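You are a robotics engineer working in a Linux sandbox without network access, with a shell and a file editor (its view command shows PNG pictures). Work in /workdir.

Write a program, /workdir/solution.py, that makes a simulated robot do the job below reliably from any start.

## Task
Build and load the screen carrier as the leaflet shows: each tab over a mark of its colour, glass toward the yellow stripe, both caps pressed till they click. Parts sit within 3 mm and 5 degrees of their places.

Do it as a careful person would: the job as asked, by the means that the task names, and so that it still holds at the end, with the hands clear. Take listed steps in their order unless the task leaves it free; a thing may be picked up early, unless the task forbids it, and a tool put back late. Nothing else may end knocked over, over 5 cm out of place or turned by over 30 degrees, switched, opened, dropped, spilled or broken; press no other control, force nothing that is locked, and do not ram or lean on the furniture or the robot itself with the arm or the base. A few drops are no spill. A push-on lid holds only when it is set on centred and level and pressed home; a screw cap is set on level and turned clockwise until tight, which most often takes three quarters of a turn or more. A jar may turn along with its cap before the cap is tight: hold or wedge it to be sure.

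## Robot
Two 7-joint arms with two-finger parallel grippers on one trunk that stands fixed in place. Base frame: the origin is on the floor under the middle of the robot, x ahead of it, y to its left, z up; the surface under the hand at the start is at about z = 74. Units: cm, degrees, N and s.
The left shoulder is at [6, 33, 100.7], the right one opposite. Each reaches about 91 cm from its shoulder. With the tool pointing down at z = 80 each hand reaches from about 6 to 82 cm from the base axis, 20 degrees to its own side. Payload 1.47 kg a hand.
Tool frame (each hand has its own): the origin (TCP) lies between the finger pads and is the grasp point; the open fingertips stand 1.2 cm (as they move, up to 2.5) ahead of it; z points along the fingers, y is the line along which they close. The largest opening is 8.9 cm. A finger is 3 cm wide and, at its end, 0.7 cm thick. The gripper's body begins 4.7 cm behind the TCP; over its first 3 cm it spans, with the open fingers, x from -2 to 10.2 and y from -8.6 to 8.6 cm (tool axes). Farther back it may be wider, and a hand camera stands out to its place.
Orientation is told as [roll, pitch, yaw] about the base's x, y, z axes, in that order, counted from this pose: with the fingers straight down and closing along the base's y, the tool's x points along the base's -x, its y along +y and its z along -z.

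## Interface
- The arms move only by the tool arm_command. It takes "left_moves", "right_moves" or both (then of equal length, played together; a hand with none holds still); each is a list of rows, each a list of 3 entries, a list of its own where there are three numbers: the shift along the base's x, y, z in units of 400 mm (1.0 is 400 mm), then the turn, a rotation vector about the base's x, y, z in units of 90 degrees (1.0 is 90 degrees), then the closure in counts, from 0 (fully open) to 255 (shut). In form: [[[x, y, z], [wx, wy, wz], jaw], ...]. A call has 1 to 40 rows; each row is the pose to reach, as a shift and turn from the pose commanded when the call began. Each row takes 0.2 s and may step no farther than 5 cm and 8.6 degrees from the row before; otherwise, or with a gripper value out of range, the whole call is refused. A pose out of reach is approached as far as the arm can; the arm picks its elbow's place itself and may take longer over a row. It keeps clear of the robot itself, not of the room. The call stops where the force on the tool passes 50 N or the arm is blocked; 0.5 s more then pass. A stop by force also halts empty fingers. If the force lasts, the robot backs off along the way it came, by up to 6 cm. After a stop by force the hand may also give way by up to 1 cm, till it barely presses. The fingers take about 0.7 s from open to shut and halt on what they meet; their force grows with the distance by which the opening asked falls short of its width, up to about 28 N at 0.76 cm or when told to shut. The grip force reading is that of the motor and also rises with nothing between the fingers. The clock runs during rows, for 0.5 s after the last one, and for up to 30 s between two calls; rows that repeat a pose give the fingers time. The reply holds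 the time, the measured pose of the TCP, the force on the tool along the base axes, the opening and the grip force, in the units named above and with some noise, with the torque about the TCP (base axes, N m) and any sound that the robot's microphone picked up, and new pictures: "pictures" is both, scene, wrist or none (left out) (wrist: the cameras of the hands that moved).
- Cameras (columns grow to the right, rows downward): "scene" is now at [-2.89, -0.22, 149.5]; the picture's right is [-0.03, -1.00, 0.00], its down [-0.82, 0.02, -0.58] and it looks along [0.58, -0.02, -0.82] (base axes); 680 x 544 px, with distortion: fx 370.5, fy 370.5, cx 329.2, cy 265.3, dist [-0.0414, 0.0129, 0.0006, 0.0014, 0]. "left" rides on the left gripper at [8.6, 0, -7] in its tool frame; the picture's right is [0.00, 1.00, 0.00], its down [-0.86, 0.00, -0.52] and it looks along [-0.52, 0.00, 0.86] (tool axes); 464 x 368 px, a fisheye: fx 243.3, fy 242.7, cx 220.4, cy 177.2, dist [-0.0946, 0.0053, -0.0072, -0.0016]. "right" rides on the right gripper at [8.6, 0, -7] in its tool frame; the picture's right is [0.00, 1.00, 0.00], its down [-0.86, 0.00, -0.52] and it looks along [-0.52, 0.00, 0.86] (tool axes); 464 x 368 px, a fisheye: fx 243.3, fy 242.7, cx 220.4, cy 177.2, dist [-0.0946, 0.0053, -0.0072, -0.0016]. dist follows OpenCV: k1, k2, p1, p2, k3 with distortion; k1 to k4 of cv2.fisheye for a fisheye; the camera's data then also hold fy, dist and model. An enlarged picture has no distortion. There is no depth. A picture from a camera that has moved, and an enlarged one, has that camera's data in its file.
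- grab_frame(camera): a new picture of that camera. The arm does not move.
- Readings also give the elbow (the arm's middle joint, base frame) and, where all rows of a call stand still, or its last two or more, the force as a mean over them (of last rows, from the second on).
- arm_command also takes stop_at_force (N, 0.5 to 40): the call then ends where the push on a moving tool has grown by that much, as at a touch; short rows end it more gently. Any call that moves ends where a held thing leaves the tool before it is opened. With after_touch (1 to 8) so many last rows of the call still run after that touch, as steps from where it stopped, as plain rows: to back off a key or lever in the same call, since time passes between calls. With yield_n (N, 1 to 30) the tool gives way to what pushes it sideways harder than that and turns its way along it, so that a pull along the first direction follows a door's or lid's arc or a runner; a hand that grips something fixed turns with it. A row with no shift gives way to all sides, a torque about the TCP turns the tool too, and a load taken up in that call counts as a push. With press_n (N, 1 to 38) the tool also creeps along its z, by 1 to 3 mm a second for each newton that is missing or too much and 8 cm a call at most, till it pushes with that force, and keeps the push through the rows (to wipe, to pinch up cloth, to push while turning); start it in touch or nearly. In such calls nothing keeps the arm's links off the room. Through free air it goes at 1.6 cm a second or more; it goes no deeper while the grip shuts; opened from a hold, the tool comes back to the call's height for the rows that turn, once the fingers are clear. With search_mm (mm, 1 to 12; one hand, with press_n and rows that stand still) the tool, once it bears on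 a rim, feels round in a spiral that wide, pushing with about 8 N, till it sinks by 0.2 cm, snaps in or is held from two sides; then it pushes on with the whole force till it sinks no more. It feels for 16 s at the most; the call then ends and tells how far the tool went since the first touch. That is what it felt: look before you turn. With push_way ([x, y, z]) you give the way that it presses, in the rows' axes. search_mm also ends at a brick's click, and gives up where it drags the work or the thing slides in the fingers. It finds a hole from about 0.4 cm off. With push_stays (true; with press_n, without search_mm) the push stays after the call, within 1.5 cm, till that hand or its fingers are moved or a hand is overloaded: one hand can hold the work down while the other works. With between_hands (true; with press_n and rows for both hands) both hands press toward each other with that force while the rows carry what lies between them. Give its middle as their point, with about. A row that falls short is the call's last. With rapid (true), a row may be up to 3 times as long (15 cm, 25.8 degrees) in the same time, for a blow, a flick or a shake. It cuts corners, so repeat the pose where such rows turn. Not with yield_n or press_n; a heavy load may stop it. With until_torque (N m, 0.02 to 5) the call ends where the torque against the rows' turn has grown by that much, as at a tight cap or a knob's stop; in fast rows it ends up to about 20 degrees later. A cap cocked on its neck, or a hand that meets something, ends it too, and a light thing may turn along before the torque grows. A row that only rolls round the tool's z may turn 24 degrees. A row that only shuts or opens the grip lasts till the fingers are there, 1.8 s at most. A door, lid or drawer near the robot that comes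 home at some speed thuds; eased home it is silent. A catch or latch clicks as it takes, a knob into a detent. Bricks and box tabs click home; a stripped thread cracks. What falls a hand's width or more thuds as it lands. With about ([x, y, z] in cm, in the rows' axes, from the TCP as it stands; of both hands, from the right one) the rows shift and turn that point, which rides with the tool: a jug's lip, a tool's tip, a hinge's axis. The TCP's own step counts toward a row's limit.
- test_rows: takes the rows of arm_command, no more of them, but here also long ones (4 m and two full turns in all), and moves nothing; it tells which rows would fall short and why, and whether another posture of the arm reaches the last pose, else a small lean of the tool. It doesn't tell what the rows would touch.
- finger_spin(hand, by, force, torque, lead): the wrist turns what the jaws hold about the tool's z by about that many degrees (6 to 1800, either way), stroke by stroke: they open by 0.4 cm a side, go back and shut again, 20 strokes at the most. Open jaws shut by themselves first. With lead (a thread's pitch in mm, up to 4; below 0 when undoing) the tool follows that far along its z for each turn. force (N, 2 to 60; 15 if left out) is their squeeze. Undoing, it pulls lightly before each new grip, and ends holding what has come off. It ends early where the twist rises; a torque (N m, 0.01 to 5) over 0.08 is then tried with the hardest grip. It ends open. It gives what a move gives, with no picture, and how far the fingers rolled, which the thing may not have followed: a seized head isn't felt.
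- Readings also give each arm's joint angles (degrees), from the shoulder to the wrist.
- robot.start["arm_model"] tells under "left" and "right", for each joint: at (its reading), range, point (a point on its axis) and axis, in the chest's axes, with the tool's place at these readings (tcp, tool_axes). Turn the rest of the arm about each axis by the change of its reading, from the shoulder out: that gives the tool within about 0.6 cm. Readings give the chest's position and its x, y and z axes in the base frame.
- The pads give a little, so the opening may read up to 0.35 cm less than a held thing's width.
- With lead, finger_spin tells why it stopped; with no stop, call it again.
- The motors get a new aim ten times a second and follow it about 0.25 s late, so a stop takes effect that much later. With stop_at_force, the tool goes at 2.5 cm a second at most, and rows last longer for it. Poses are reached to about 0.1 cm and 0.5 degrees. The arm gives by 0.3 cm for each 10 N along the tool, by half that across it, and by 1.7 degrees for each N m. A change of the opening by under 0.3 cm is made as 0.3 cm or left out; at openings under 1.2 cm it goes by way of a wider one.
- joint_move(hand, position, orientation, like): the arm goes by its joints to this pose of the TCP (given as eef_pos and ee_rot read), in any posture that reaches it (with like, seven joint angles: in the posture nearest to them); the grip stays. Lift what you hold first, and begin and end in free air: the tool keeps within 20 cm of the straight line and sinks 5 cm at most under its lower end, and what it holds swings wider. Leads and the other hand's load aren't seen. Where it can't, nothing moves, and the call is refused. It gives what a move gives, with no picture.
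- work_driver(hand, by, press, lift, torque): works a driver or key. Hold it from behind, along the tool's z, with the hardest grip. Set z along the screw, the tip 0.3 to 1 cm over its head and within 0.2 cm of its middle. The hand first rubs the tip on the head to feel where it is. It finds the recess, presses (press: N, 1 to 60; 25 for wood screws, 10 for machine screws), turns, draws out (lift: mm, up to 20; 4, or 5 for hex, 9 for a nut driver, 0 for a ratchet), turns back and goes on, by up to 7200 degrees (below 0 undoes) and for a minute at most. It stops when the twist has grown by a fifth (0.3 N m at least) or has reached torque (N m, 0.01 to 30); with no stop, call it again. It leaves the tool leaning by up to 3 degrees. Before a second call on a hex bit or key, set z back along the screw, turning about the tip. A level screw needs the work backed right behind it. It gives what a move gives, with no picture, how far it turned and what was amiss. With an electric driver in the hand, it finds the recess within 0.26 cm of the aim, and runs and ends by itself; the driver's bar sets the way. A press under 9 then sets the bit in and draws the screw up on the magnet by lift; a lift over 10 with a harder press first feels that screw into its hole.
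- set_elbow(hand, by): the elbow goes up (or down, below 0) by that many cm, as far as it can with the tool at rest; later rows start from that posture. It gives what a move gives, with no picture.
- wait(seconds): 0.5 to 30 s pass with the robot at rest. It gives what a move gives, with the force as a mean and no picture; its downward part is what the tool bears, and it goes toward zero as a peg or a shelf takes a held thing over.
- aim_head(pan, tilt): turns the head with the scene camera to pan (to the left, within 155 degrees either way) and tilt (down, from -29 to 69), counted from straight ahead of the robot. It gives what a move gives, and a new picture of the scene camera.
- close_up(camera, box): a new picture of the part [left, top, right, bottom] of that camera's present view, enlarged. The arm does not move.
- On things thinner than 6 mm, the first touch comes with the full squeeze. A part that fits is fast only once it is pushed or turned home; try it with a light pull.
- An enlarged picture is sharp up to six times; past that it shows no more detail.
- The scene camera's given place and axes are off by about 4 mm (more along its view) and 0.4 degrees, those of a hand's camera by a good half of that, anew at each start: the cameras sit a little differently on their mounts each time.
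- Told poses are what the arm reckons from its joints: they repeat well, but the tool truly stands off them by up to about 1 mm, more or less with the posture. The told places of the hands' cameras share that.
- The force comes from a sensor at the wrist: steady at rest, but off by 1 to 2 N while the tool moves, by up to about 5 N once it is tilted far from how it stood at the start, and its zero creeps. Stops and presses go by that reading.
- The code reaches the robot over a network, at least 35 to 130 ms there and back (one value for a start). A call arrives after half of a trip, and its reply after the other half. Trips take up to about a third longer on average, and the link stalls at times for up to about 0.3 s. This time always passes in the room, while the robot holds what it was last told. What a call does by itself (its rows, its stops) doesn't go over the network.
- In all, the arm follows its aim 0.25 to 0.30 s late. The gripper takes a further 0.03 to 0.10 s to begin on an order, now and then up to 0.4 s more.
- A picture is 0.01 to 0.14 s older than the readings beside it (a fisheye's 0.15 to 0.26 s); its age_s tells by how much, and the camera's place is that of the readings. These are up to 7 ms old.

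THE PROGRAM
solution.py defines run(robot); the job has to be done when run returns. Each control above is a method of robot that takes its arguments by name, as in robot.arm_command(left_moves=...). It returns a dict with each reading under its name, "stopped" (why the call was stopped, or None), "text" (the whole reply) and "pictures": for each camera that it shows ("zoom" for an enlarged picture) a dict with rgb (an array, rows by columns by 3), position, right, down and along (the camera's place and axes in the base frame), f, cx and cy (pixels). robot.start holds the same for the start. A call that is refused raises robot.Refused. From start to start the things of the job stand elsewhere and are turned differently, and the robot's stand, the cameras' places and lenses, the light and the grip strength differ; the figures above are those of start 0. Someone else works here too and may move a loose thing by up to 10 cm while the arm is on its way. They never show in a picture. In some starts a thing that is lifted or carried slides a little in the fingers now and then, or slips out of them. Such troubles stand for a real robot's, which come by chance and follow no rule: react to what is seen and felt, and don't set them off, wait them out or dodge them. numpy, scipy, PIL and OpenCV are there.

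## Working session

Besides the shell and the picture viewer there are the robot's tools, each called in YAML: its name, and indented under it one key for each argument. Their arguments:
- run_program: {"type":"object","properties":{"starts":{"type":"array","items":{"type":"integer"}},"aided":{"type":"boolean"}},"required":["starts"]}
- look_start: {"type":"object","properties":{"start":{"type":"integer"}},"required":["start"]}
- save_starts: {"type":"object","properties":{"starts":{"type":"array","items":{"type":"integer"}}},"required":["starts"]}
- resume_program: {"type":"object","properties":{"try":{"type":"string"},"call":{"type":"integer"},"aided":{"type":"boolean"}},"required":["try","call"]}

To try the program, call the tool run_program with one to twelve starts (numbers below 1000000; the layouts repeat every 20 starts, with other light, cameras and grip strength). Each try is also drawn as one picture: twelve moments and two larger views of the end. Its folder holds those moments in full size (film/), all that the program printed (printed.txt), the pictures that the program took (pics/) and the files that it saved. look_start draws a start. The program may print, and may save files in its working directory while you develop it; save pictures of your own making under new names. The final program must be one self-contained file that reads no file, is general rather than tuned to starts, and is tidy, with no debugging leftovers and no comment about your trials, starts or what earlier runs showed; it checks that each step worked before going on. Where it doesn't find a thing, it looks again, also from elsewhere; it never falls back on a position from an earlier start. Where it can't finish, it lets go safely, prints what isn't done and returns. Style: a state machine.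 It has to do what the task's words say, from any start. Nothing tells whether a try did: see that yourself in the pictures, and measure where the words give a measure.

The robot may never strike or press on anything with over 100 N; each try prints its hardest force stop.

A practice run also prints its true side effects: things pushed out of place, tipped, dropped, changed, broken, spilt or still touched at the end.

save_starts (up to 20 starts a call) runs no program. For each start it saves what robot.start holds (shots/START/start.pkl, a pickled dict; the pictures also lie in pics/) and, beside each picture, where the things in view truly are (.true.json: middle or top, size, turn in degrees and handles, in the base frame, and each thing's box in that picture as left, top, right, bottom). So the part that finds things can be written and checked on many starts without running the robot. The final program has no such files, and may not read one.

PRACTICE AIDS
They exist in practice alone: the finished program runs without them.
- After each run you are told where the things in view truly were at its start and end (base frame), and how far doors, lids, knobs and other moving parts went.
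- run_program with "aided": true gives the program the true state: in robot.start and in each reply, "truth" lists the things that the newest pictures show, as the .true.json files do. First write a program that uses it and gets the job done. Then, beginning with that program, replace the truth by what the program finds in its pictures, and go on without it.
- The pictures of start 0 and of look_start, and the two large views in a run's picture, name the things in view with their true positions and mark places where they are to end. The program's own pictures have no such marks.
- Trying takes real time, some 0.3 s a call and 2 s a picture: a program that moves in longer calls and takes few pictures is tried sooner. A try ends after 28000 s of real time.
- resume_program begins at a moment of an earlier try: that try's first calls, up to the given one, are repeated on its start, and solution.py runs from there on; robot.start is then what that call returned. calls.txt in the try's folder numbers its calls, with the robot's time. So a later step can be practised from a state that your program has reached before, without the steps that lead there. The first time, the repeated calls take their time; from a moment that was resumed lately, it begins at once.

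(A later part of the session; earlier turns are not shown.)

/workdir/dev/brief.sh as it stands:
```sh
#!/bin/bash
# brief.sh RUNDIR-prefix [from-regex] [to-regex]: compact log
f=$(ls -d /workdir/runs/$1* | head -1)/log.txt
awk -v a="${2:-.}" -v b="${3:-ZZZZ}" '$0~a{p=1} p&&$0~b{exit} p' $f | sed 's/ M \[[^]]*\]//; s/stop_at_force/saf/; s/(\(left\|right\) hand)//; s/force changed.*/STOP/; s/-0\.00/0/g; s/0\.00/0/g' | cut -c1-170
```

View /workdir/view/a.png

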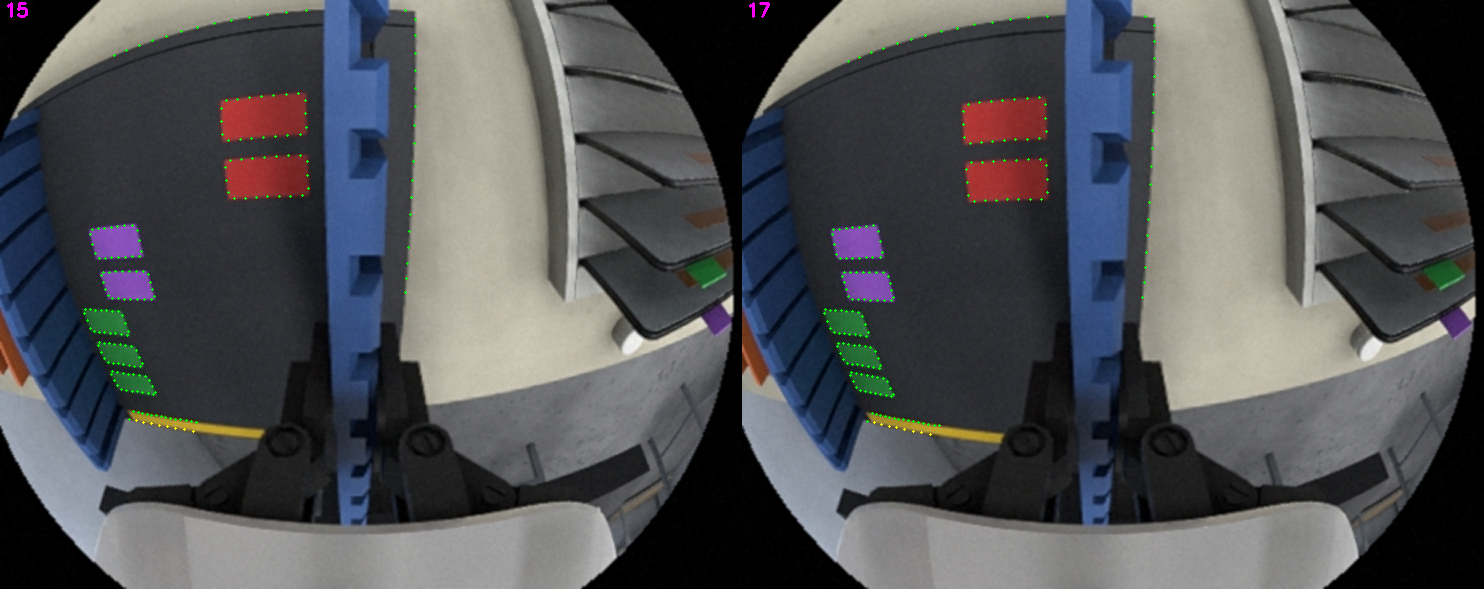

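```bash
cd /workdir && dev/brief.sh 021_start8 "arrange" "align side panel step 1" | grep "side panel" | grep -v "^[a-z]" | cut -c1-170; echo; grep -h -A3 "^find_part" runs/0{19,20,21}_*/log.txt | grep -A1 "search" | grep -v "^--" | paste - - | awk '{k=($3=="cap")?"cap":$3; s=($3=="cap")?$5:$6; for(i=1;i<=NF;i++) if($i=="sup") u=$(i+1); printf "%s:%s/%s ", k, substr(s,1,4), u}' | tr ' ' '\n' | sort | tr '\n' ' '
```

```text
      search pic28 side panel 0.5s 0.80[65.0 30.6 164.0]
      search pic41 side panel 0.5s 0.80[65.0 30.6 164.0]
      search pic43 side panel 1.1s 0.84[66.5 30.6 -14.0] 0.81[64.1 27.6 -14.0]
      search pic45 side panel 0.3s 1.04[65.2 30.8 165.0]
      fit10 pic45 side panel sup 0.98 of 120 moved [-0.02 0.01 0 0.04 0 0] at [65.21 30.78 81.10 165.04] truth [-0.08 -0.04 0] -0.0 tilt 1
      fit13 pic59 side panel sup 0.99 of 68 moved [-0.01 0 0.02 -0.02 -0.22 0] at [59.40 10.29 81.15 171.55] truth [-0.08 -0.23 0.05] 0.4 tilt 6
      search pic61 side panel 0.2s 1.04[64.3 27.2 -15.0]
      fit14 pic61 side panel sup 0.83 of 120 moved [0 -0.01 0 -0.01 0 0] at [64.29 27.19 81.10 -15.01] truth [0.10 0.03 0] 0.0 tilt 0

cap:1.00/1.00 cap:1.05/0.95 cap:1.05/1.00 cap:1.05/1.00 cross:0.94/0.94 cross:0.94/0.94 cross:0.95/0.95 cross:0.95/0.95 cross:0.95/0.95 cross:0.95/0.95 cross:0.95/0.95 cross:0.95/0.95 cross:0.95/0.95 cross:0.95/0.95 cross:0.95/0.95 cross:0.96/0.95 cross:0.96/0.96 cross:0.96/0.96 cross:0.97/0.95 cross:0.98/0.95 cross:0.99/0.99 cross:1.00/0.95 cross:1.00/0.95 cross:1.00/0.95 cross:1.00/0.95 cross:1.01/0.95 cross:1.01/0.95 cross:1.01/0.96 cross:1.01/0.98 cross:1.01/1.00 keeper:0.64/0.47 keeper:1.05/0.47 keeper:1.05/1.00 side:!!/0.97 side:0.61/0.61 side:0.77/0.77 side:0.83/0.83 side:0.95/0.95 side:0.98/0.98 side:0.98/0.98 side:0.99/0.99 side:0.99/0.99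 side:0.99/0.99 side:1.00/0.97 side:1.00/0.99 side:1.00/1.00 side:1.00/1.00 side:1.00/1.00 side:1.01/0.97 side:1.01/0.99 side:1.01/1.00 side:1.02/0.93 side:1.02/0.95 side:1.02/0.97 side:1.02/0.98 side:1.03/0.77 side:1.03/0.97 side:1.03/0.97 side:1.03/0.99 side:1.03/1.00 side:1.04/0.74 side:1.04/0.74 side:1.04/0.93 side:1.04/0.95 side:1.04/0.96 side:1.04/0.97 side:1.04/0.98 side:1.04/0.99 side:1.04/0.99 side:1.04/1.00 
```

```bash
cd /workdir && ls && wc -l src/*.py dev/*.py dev/*.sh && cat src/a_geometry.py src/b_vision.py
```

```text
backup
build.sh
dev
pics
runs
shots
solution.py
src
start0
view
    91 src/a_geometry.py
   304 src/b_vision.py
   216 src/c_parts.py
   247 src/d_arm.py
   195 src/e_plan.py
   175 src/f_bench.py
   326 src/g_job.py
    24 dev/cases.py
    19 dev/e1.py
    40 dev/e2.py
    51 dev/e3.py
    42 dev/e4.py
    33 dev/e5.py
    33 dev/e6.py
    19 dev/e7.py
    21 dev/e8.py
    14 dev/held.py
    50 dev/lib0.py
    28 dev/lib1.py
     2 dev/mod.py
    17 dev/montage.py
    35 dev/ov.py
    18 dev/pic.py
    26 dev/reach.py
    29 dev/rect.py
    17 dev/sheet.py
    15 dev/summ.py
    18 dev/surv.py
     9 dev/t_cap.py
    23 dev/t_col.py
    13 dev/t_hold.py
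     5 dev/t_hook.py
    17 dev/t_lines.py
    34 dev/t_plan.py
    15 dev/t_plan2.py
    17 dev/t_plan3.py
     9 dev/t_post.py
    11 dev/t_scr.py
    19 dev/t_search.py
    11 dev/t_z.py
   136 dev/tail.py
     4 dev/brief.sh
  2428 total
"""Builds and loads the screen carrier: panels, rails, screens, keeper bar, caps.

Lengths are in cm and angles in degrees. A pose is a 4 x 4 matrix in the robot's base frame.
A part's own frame has x along the part, y across it and its origin in the middle of its top.
The carrier's frame lies on the table under the base's middle, with x away from the stripe.
"""
import copy
import itertools
import re
from collections import Counter
from dataclasses import dataclass, field

import cv2
import numpy as np
from scipy import ndimage
from scipy.optimize import linear_sum_assignment
from scipy.spatial.transform import Rotation

TABLE = 74.0
DOWN = np.diag([-1.0, 1.0, -1.0, 1.0])


class Trouble(Exception):
    """A step did not work, and the job cannot go on from here."""


class Dropped(Exception):
    """The part has left the fingers."""


# ---------------------------------------------------------------- poses

def frame(x=0.0, y=0.0, z=0.0, yaw=0.0, pitch=0.0, roll=0.0):
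    pose = np.eye(4)
    pose[:3, :3] = Rotation.from_euler("xyz", [roll, pitch, yaw], degrees=True).as_matrix()
    pose[:3, 3] = x, y, z
    return pose


def unframe(pose):
    """The six numbers from which frame() makes this pose."""
    roll, pitch, yaw = Rotation.from_matrix(pose[:3, :3]).as_euler("xyz", degrees=True)
    return np.array([*pose[:3, 3], yaw, pitch, roll])


def inverse(pose):
    return np.linalg.inv(pose)


def carry(pose, points):
    return np.asarray(points, float) @ pose[:3, :3].T + pose[:3, 3]


def shifted(pose, by):
    return frame(*by) @ pose


def distance(one, other):
    """Between two poses, seen from above."""
    return np.linalg.norm((one - other)[:2, 3])


def raised(pose, height):
    return shifted(pose, (0.0, 0.0, height))


def levelled(pose, height):
    return frame(*pose[:2, 3], height, heading(pose))


def heading(pose):
    return np.degrees(np.arctan2(pose[1, 0], pose[0, 0]))


def unit(vector):
    vector = np.asarray(vector, float)
    return vector / np.maximum(np.linalg.norm(vector, axis=-1, keepdims=True), 1e-9)


def wrap(angle):
    return (angle + 180.0) % 360.0 - 180.0


def direction(angle):
    return np.array([np.cos(np.radians(angle)), np.sin(np.radians(angle)), 0.0])


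def bearing(vector):
    return np.degrees(np.arctan2(vector[1], vector[0]))


# ---------------------------------------------------------------- pictures

HUES = {"red": (358, 9), "orange": (18, 10), "yellow": (49, 13), "green": (136, 30),
        "blue": (219, 14), "purple": (269, 20)}
CONTRASTS = {"red": (1, -0.6, -0.4), "orange": (1, 0, -0.9), "yellow": (0.5, 0.5, -0.7),
             "green": (-0.7, 1, -0.3), "blue": (-0.7, 0, 1), "purple": (0.3, -1, 0.8),
             "dark": (-1, -1, -1), "light": (1, 1, 1), "any": (0, 0, 0)}


def ramp(values, low, high):
    return np.clip((values - low) / (high - low), 0.0, 1.0)


def lookup(image, pixels):
    """The image's values at these fractional pixels (an array of rows of pixels)."""
    pixels = pixels.astype(np.float32)
    return cv2.remap(image, pixels[..., 0], pixels[..., 1], cv2.INTER_LINEAR,
                     borderMode=cv2.BORDER_REPLICATE)


class Picture:
    """A fisheye or undistorted picture, with the camera's pose and the boxes that block its view."""

    def __init__(self, data, correction=np.eye(4)):
        self.rgb = data["rgb"].astype(np.float32)
        self.focal = np.array([data["f"], data.get("fy", data["f"])])
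        self.centre = np.array([data["cx"], data["cy"]])
        self.fisheye = data["dist"] if data.get("model") == "fisheye" else None
        told = np.eye(4)
        told[:3] = np.array([data[key] for key in ("right", "down", "along", "position")]).T
        self.pose = told @ correction
        self.blockers = []
        self.tints = {}

    def behind(self, boxes):
        """The same picture, with these further boxes known to block the view."""
        picture = copy.copy(self)
        picture.blockers = self.blockers + boxes
        return picture

    def project(self, points, pose=None):
        local = carry(inverse(self.pose if pose is None else pose), points)
        if self.fisheye is None:
            return local[..., :2] / np.maximum(local[..., 2:], 1e-3) * self.focal + self.centre
        angle = np.arctan2(np.linalg.norm(local[..., :2], axis=-1, keepdims=True), local[..., 2:])
        bent = angle * np.polyval([*self.fisheye[::-1], 1.0], angle ** 2)
        return unit(local[..., :2]) * bent * self.focal + self.centre

    def sees(self, points):
        eye = self.pose[:3, 3]
        pixels = self.project(points)
        seen = np.all((pixels > 3) & (pixels < np.array(self.rgb.shape[1::-1]) - 4), axis=-1)
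        if self.fisheye is not None:
            seen &= unit(points - eye) @ self.pose[:3, 2] > np.cos(np.radians(54.0))
        for pose, low, high in self.blockers:
            start = carry(inverse(pose), eye)
            rays = carry(inverse(pose), points) - start + 1e-9
            near, far = (low - start) / rays, (high - start) / rays
            enter, leave = np.minimum(near, far).max(-1), np.maximum(near, far).min(-1)
            seen &= (enter > leave) | (leave < 0) | ((1 - enter) * np.linalg.norm(rays, axis=-1) < 0.3)
        return seen

    def tint(self, name):
        """For each pixel, from 0 to 1, how much it has of this colour."""
        if name not in self.tints:
            smooth = cv2.GaussianBlur(self.rgb, (0, 0), 0.8)
            hue, saturation, value = cv2.split(cv2.cvtColor(smooth / 255, cv2.COLOR_RGB2HSV))
            if name in HUES:
                middle, width = HUES[name]
                tint = (ramp(np.abs(wrap(hue - middle)), 1.6 * width, width)
                        * ramp(saturation, 0.28, 0.42) * ramp(saturation * value, 0.04, 0.08))
            else:
                tint = self.neutral_tint(name, smooth + 1, (saturation < 0.35) & (value > 0.25))
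            self.tints[name] = tint.astype(np.float32)
        return self.tints[name]

    @staticmethod
    def neutral_tint(name, rgb, pale):
        """Greys are told apart by how their brightness and blueness differ from the table's."""
        logs = np.log(rgb)
        bright = logs.mean(-1)
        blue = cv2.GaussianBlur(logs[..., 2] - logs[..., :2].mean(-1), (0, 0), 1.0)
        table = pale & (blue < np.percentile(blue[pale], 15) + 0.04)
        blue = blue - np.median(blue[table])
        table = pale & (np.abs(blue) < 0.05)
        nearby = cv2.GaussianBlur(np.float32(table), (0, 0), 25) + 1e-3
        level = np.median(bright[table])
        bright = bright - level - cv2.GaussianBlur(np.float32(table * (bright - level)), (0, 0), 25) / nearby
        return {"table": ramp(np.abs(blue), 0.11, 0.06) * ramp(np.abs(bright + 0.1), 0.45, 0.3),
                "grey": ramp(np.abs(blue - 0.2), 0.13, 0.08) * ramp(np.abs(bright + 0.15), 0.55, 0.4),
                "white": ramp(bright, 0.07, 0.17),
                "dark": ramp(bright, -0.4, -0.65)}[name]


def stitched(zooms):
    """One picture from enlarged parts of the same view."""
    focal = zooms[0]["f"]
    spans = [(-np.array([zoom["cx"], zoom["cy"]]) * focal / zoom["f"],
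              np.array(zoom["rgb"].shape[1::-1]) * focal / zoom["f"]) for zoom in zooms]
    first = np.min([corner for corner, _ in spans], axis=0)
    width, height = (np.max([corner + size for corner, size in spans], axis=0) - first).astype(int)
    rgb = np.zeros((height, width, 3), np.uint8)
    for zoom, (corner, _) in zip(zooms, spans):
        placement = np.c_[np.eye(2) * focal / zoom["f"], corner - first]
        cv2.warpAffine(zoom["rgb"], placement, (width, height), rgb, borderMode=cv2.BORDER_TRANSPARENT)
    return Picture({**zooms[0], "rgb": rgb, "cx": -first[0], "cy": -first[1]})


# ---------------------------------------------------------------- searching by colour

def patch(tint, weight, xs, ys, zs):
    """Points that should show this colour (weight over 0) or should not (under 0)."""
    points = np.array(list(itertools.product(*map(np.atleast_1d, (xs, ys, zs)))), float)
    return tint, weight / len(points), points


def search(picture, patches, centre, reach, headings, cell, count=1, apart=(2.0, 2.0), least=0.35):
    """The level poses near the centre at which the patches agree best with the picture.

    Returns up to count pairs of a score (1 is full agreement) and a pose, the best first.
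    """
    margin = int(max(np.linalg.norm(points[:, :2], axis=1).max() for *_, points in patches) / cell) + 2
    nx, ny = (np.broadcast_to(reach, 2) / cell).astype(int)
    grid = np.stack(np.meshgrid(np.arange(-nx - margin, nx + margin + 1),
                                np.arange(-ny - margin, ny + margin + 1), [0], indexing="ij"), -1)
    grid = grid[:, :, 0] * cell + centre
    layers = {}
    for height in {point[2] for *_, points in patches for point in points}:
        plane = grid + (0, 0, height)
        pixels, seen = picture.project(plane), picture.sees(plane)
        for tint in {tint for tint, _, points in patches if height in points[:, 2]}:
            layer = np.float32((2 * lookup(picture.tint(tint), pixels) - 1) * seen)
            layers[tint, height] = cv2.GaussianBlur(layer, (0, 0), 0.6)
    best = np.full((2 * nx + 1, 2 * ny + 1), -np.inf, np.float32)
    turns = np.zeros_like(best)
    for yaw in headings:
        score = np.zeros_like(best)
        for tint, weight, points in patches:
            total = np.zeros_like(best)
            cells = np.round(carry(frame(yaw=yaw), points)[:, :2] / cell).astype(int) + margin
            for (i, j), height in zip(cells, points[:, 2]):
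                total += layers[tint, height][i:i + 2 * nx + 1, j:j + 2 * ny + 1]
            score += weight * total
        turns[score > best] = yaw
        best = np.maximum(best, score)
    best = best / sum(abs(weight) * len(points) for _, weight, points in patches)
    best += 0.05 * cv2.GaussianBlur(best, (0, 0), 2.0)
    places, found = grid[margin:-margin, margin:-margin], []
    while len(found) < count and best.max() > least:
        peak = np.unravel_index(best.argmax(), best.shape)
        found.append((float(best[peak]), frame(*places[peak], turns[peak])))
        best[np.all(np.abs(carry(inverse(found[-1][1]), places)[..., :2]) < apart, axis=-1)] = -np.inf
    return found


def along_lines(picture, pose, length, width, turns):
    """The level pose, turned so that its x lies along the long lines that the picture shows round it."""
    grid = np.stack(np.meshgrid(np.arange(-length / 2, length / 2, 0.4),
                                np.arange(-width / 2, width / 2, 0.05), [0.0]), -1)[:, :, 0]

    def sharpness(turn):
        points = carry(pose @ frame(yaw=turn), grid)
        steps = np.diff(lookup(picture.rgb, picture.project(points)).sum(-1), axis=0)
        return np.sum(np.mean(steps * picture.sees(points)[1:], axis=1) ** 2)

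    return pose @ frame(yaw=max(turns, key=sharpness))


# ---------------------------------------------------------------- fitting edges

def edge(start, end, contrast, wall=True, spacing=0.4):
    """Samples of an edge that has its face on the left, seen from above.

    Each row holds a point, the edge's direction, the way out of the face, the colour by which
    the face differs from what lies beyond, and whether a wall hangs down from the edge.
    """
    start, end = np.array(start, float), np.array(end, float)
    count = max(2, int(np.linalg.norm(end - start) / spacing))
    along = unit(end - start)
    rest = [*along, *unit(np.cross(along, (0, 0, 1))), *unit(CONTRASTS[contrast]), wall]
    return np.array([[*(start + (end - start) * (k + 0.5) / count), *rest] for k in range(count)])


def outline(corners, contrast, wall=True, spacing=0.4):
    return np.vstack([edge(start, end, contrast, wall, spacing)
                      for start, end in zip(corners, [*corners[1:], corners[0]])])


def rectangle(x, y, z, length, width):
    return [(x + i * length / 2, y + j * width / 2, z) for i, j in ((-1, -1), (1, -1), (1, 1), (-1, 1))]


def circle(x, y, z, radius, sides=12):
    return [np.array([x, y, z]) + direction(360 * k / sides) * radius * 1.015 for k in range(sides)]


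def moved_edges(edges, pose):
    turn = pose[:3, :3].T
    return np.c_[carry(pose, edges[:, :3]), edges[:, 3:6] @ turn, edges[:, 6:9] @ turn, edges[:, 9:]]


@dataclass
class Matches:
    """Edge points of a model, and the lines in a picture on which they were found."""
    picture: Picture
    points: np.ndarray
    pixels: np.ndarray
    normals: np.ndarray
    expected: int

    def misses(self, pose, camera=None):
        return np.sum((self.picture.project(carry(pose, self.points), camera) - self.pixels)
                      * self.normals, axis=1)


def match_edges(picture, edges, pose, reach):
    """Looks for each visible edge point within reach (cm) of where the pose puts it."""
    placed = moved_edges(edges, pose)
    sight = placed[:, :3] - picture.pose[:3, 3]
    clean = (placed[:, 12] == 0) | (np.sum(sight * placed[:, 6:9], axis=1) > 0)
    usable = clean & picture.sees(placed[:, :3])
    edges, placed, sight = edges[usable], placed[usable], sight[usable]
    if not len(edges):
        return Matches(picture, np.zeros((0, 3)), np.zeros((0, 2)), np.zeros((0, 2)), 0)
    pixels = picture.project(placed[:, :3])
    tangents = unit(picture.project(placed[:, :3] + 0.01 * placed[:, 3:6]) - pixels)
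    normals = tangents[:, ::-1] * (1, -1)
    outward = picture.project(placed[:, :3] + 0.01 * placed[:, 6:9]) - pixels
    normals *= np.sign(np.sum(normals * outward, axis=1, keepdims=True))
    span = np.maximum(2.5, reach * picture.focal[0] / np.linalg.norm(sight, axis=1))[:, None]
    offsets = np.arange(-np.ceil(span.max()) - 2, np.ceil(span.max()) + 2.1, 0.5)
    lines = pixels[:, None] + offsets[:, None] * normals[:, None]
    profile = sum(lookup(picture.rgb, lines + k * tangents[:, None]) for k in (-1, 0, 1)) / 3
    slope = -2 * ndimage.gaussian_filter1d(profile, 1.5, axis=1, order=1)
    contrast = placed[:, None, 9:12]
    strength = np.where(contrast.any(axis=2), np.sum(slope * contrast, axis=2), np.linalg.norm(slope, axis=2))
    peaks = (strength == ndimage.maximum_filter1d(strength, 3, axis=1)) & (np.abs(offsets) <= span)
    merit = peaks * (strength > 2.5) * np.sqrt(np.abs(strength)) * np.exp(-(offsets / span) ** 2)
    rows = np.flatnonzero(merit.max(axis=1) > 0)
    at = merit[rows].argmax(axis=1)
    before, top, after = (strength[rows, at + k] for k in (-1, 0, 1))
    found = offsets[at] + 0.25 * (after - before) / np.maximum(2 * top - before - after, 1e-6)
    return Matches(picture, edges[rows, :3], pixels[rows] + found[:, None] * normals[rows],
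                   normals[rows], len(edges))


def adjust(misses, values, freedom, softness):
    """Robust least squares. freedom says how far each value may stray from zero."""
    freedom = np.array(freedom, float)
    free = np.flatnonzero(freedom)
    values = np.array(values, float)
    for _ in range(3):
        now = misses(values)
        slopes = np.array([(misses(values + 1e-3 * np.eye(len(values))[k]) - now) / 1e-3 for k in free]).T
        step = np.zeros(len(free))
        for _ in range(6):
            weighted = slopes.T / (1 + ((now + slopes @ step) / softness) ** 2) ** 2 / softness ** 2
            step = -np.linalg.solve(weighted @ slopes + np.diag(freedom[free] ** -2),
                                    weighted @ now + values[free] / freedom[free] ** 2)
        values[free] += step
    return values


@dataclass
class Fit:
    pose: np.ndarray
    support: float
    matches: Matches


def fit(picture, edges, guess, freedom, reach=0.4):
    """Moves the pose until the edges lie on those of the picture.

    freedom holds the leeway for x, y, z, yaw, pitch and roll in the thing's own frame.
    support is the share of the visible edge points that were found in their places.
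    """
    values = np.zeros(6)
    for share in (1.0, 1.0, 0.5, 0.25, 0.1, 0.1):
        matches = match_edges(picture, edges, guess @ frame(*values), reach * share)
        if len(matches.points) < 8:
            return Fit(guess, 0.0, matches)
        softness = max(0.8, 1.5 * np.percentile(np.abs(matches.misses(guess @ frame(*values))), 75))
        values = adjust(lambda v: matches.misses(guess @ frame(*v)), values, freedom, softness)
    pose = guess @ frame(*values)
    return Fit(pose, np.sum(np.abs(matches.misses(pose)) < 1.0) / matches.expected, matches)


def hand_eye(views, guess):
    """The true pose of a level thing and the camera's correction, from its matches in several views.

    Returns None if the views do not agree.
    """
    def misses(values):
        return np.concatenate([view.misses(guess @ frame(*values[6:]), view.picture.pose @ frame(*values[:6]))
                               for view in views])

    values = np.zeros(12)
    for softness in (5.0, 0.8):
        values = adjust(misses, values, (0.3, 0.3, 0.3, 0.35, 0.35, 0.35, 0.5, 0.5, 0, 3.0, 0, 0), softness)
    if np.percentile(np.abs(misses(values)), 80) > 1.0:
        return None
    return guess @ frame(*values[6:]), frame(*values[:6])
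```

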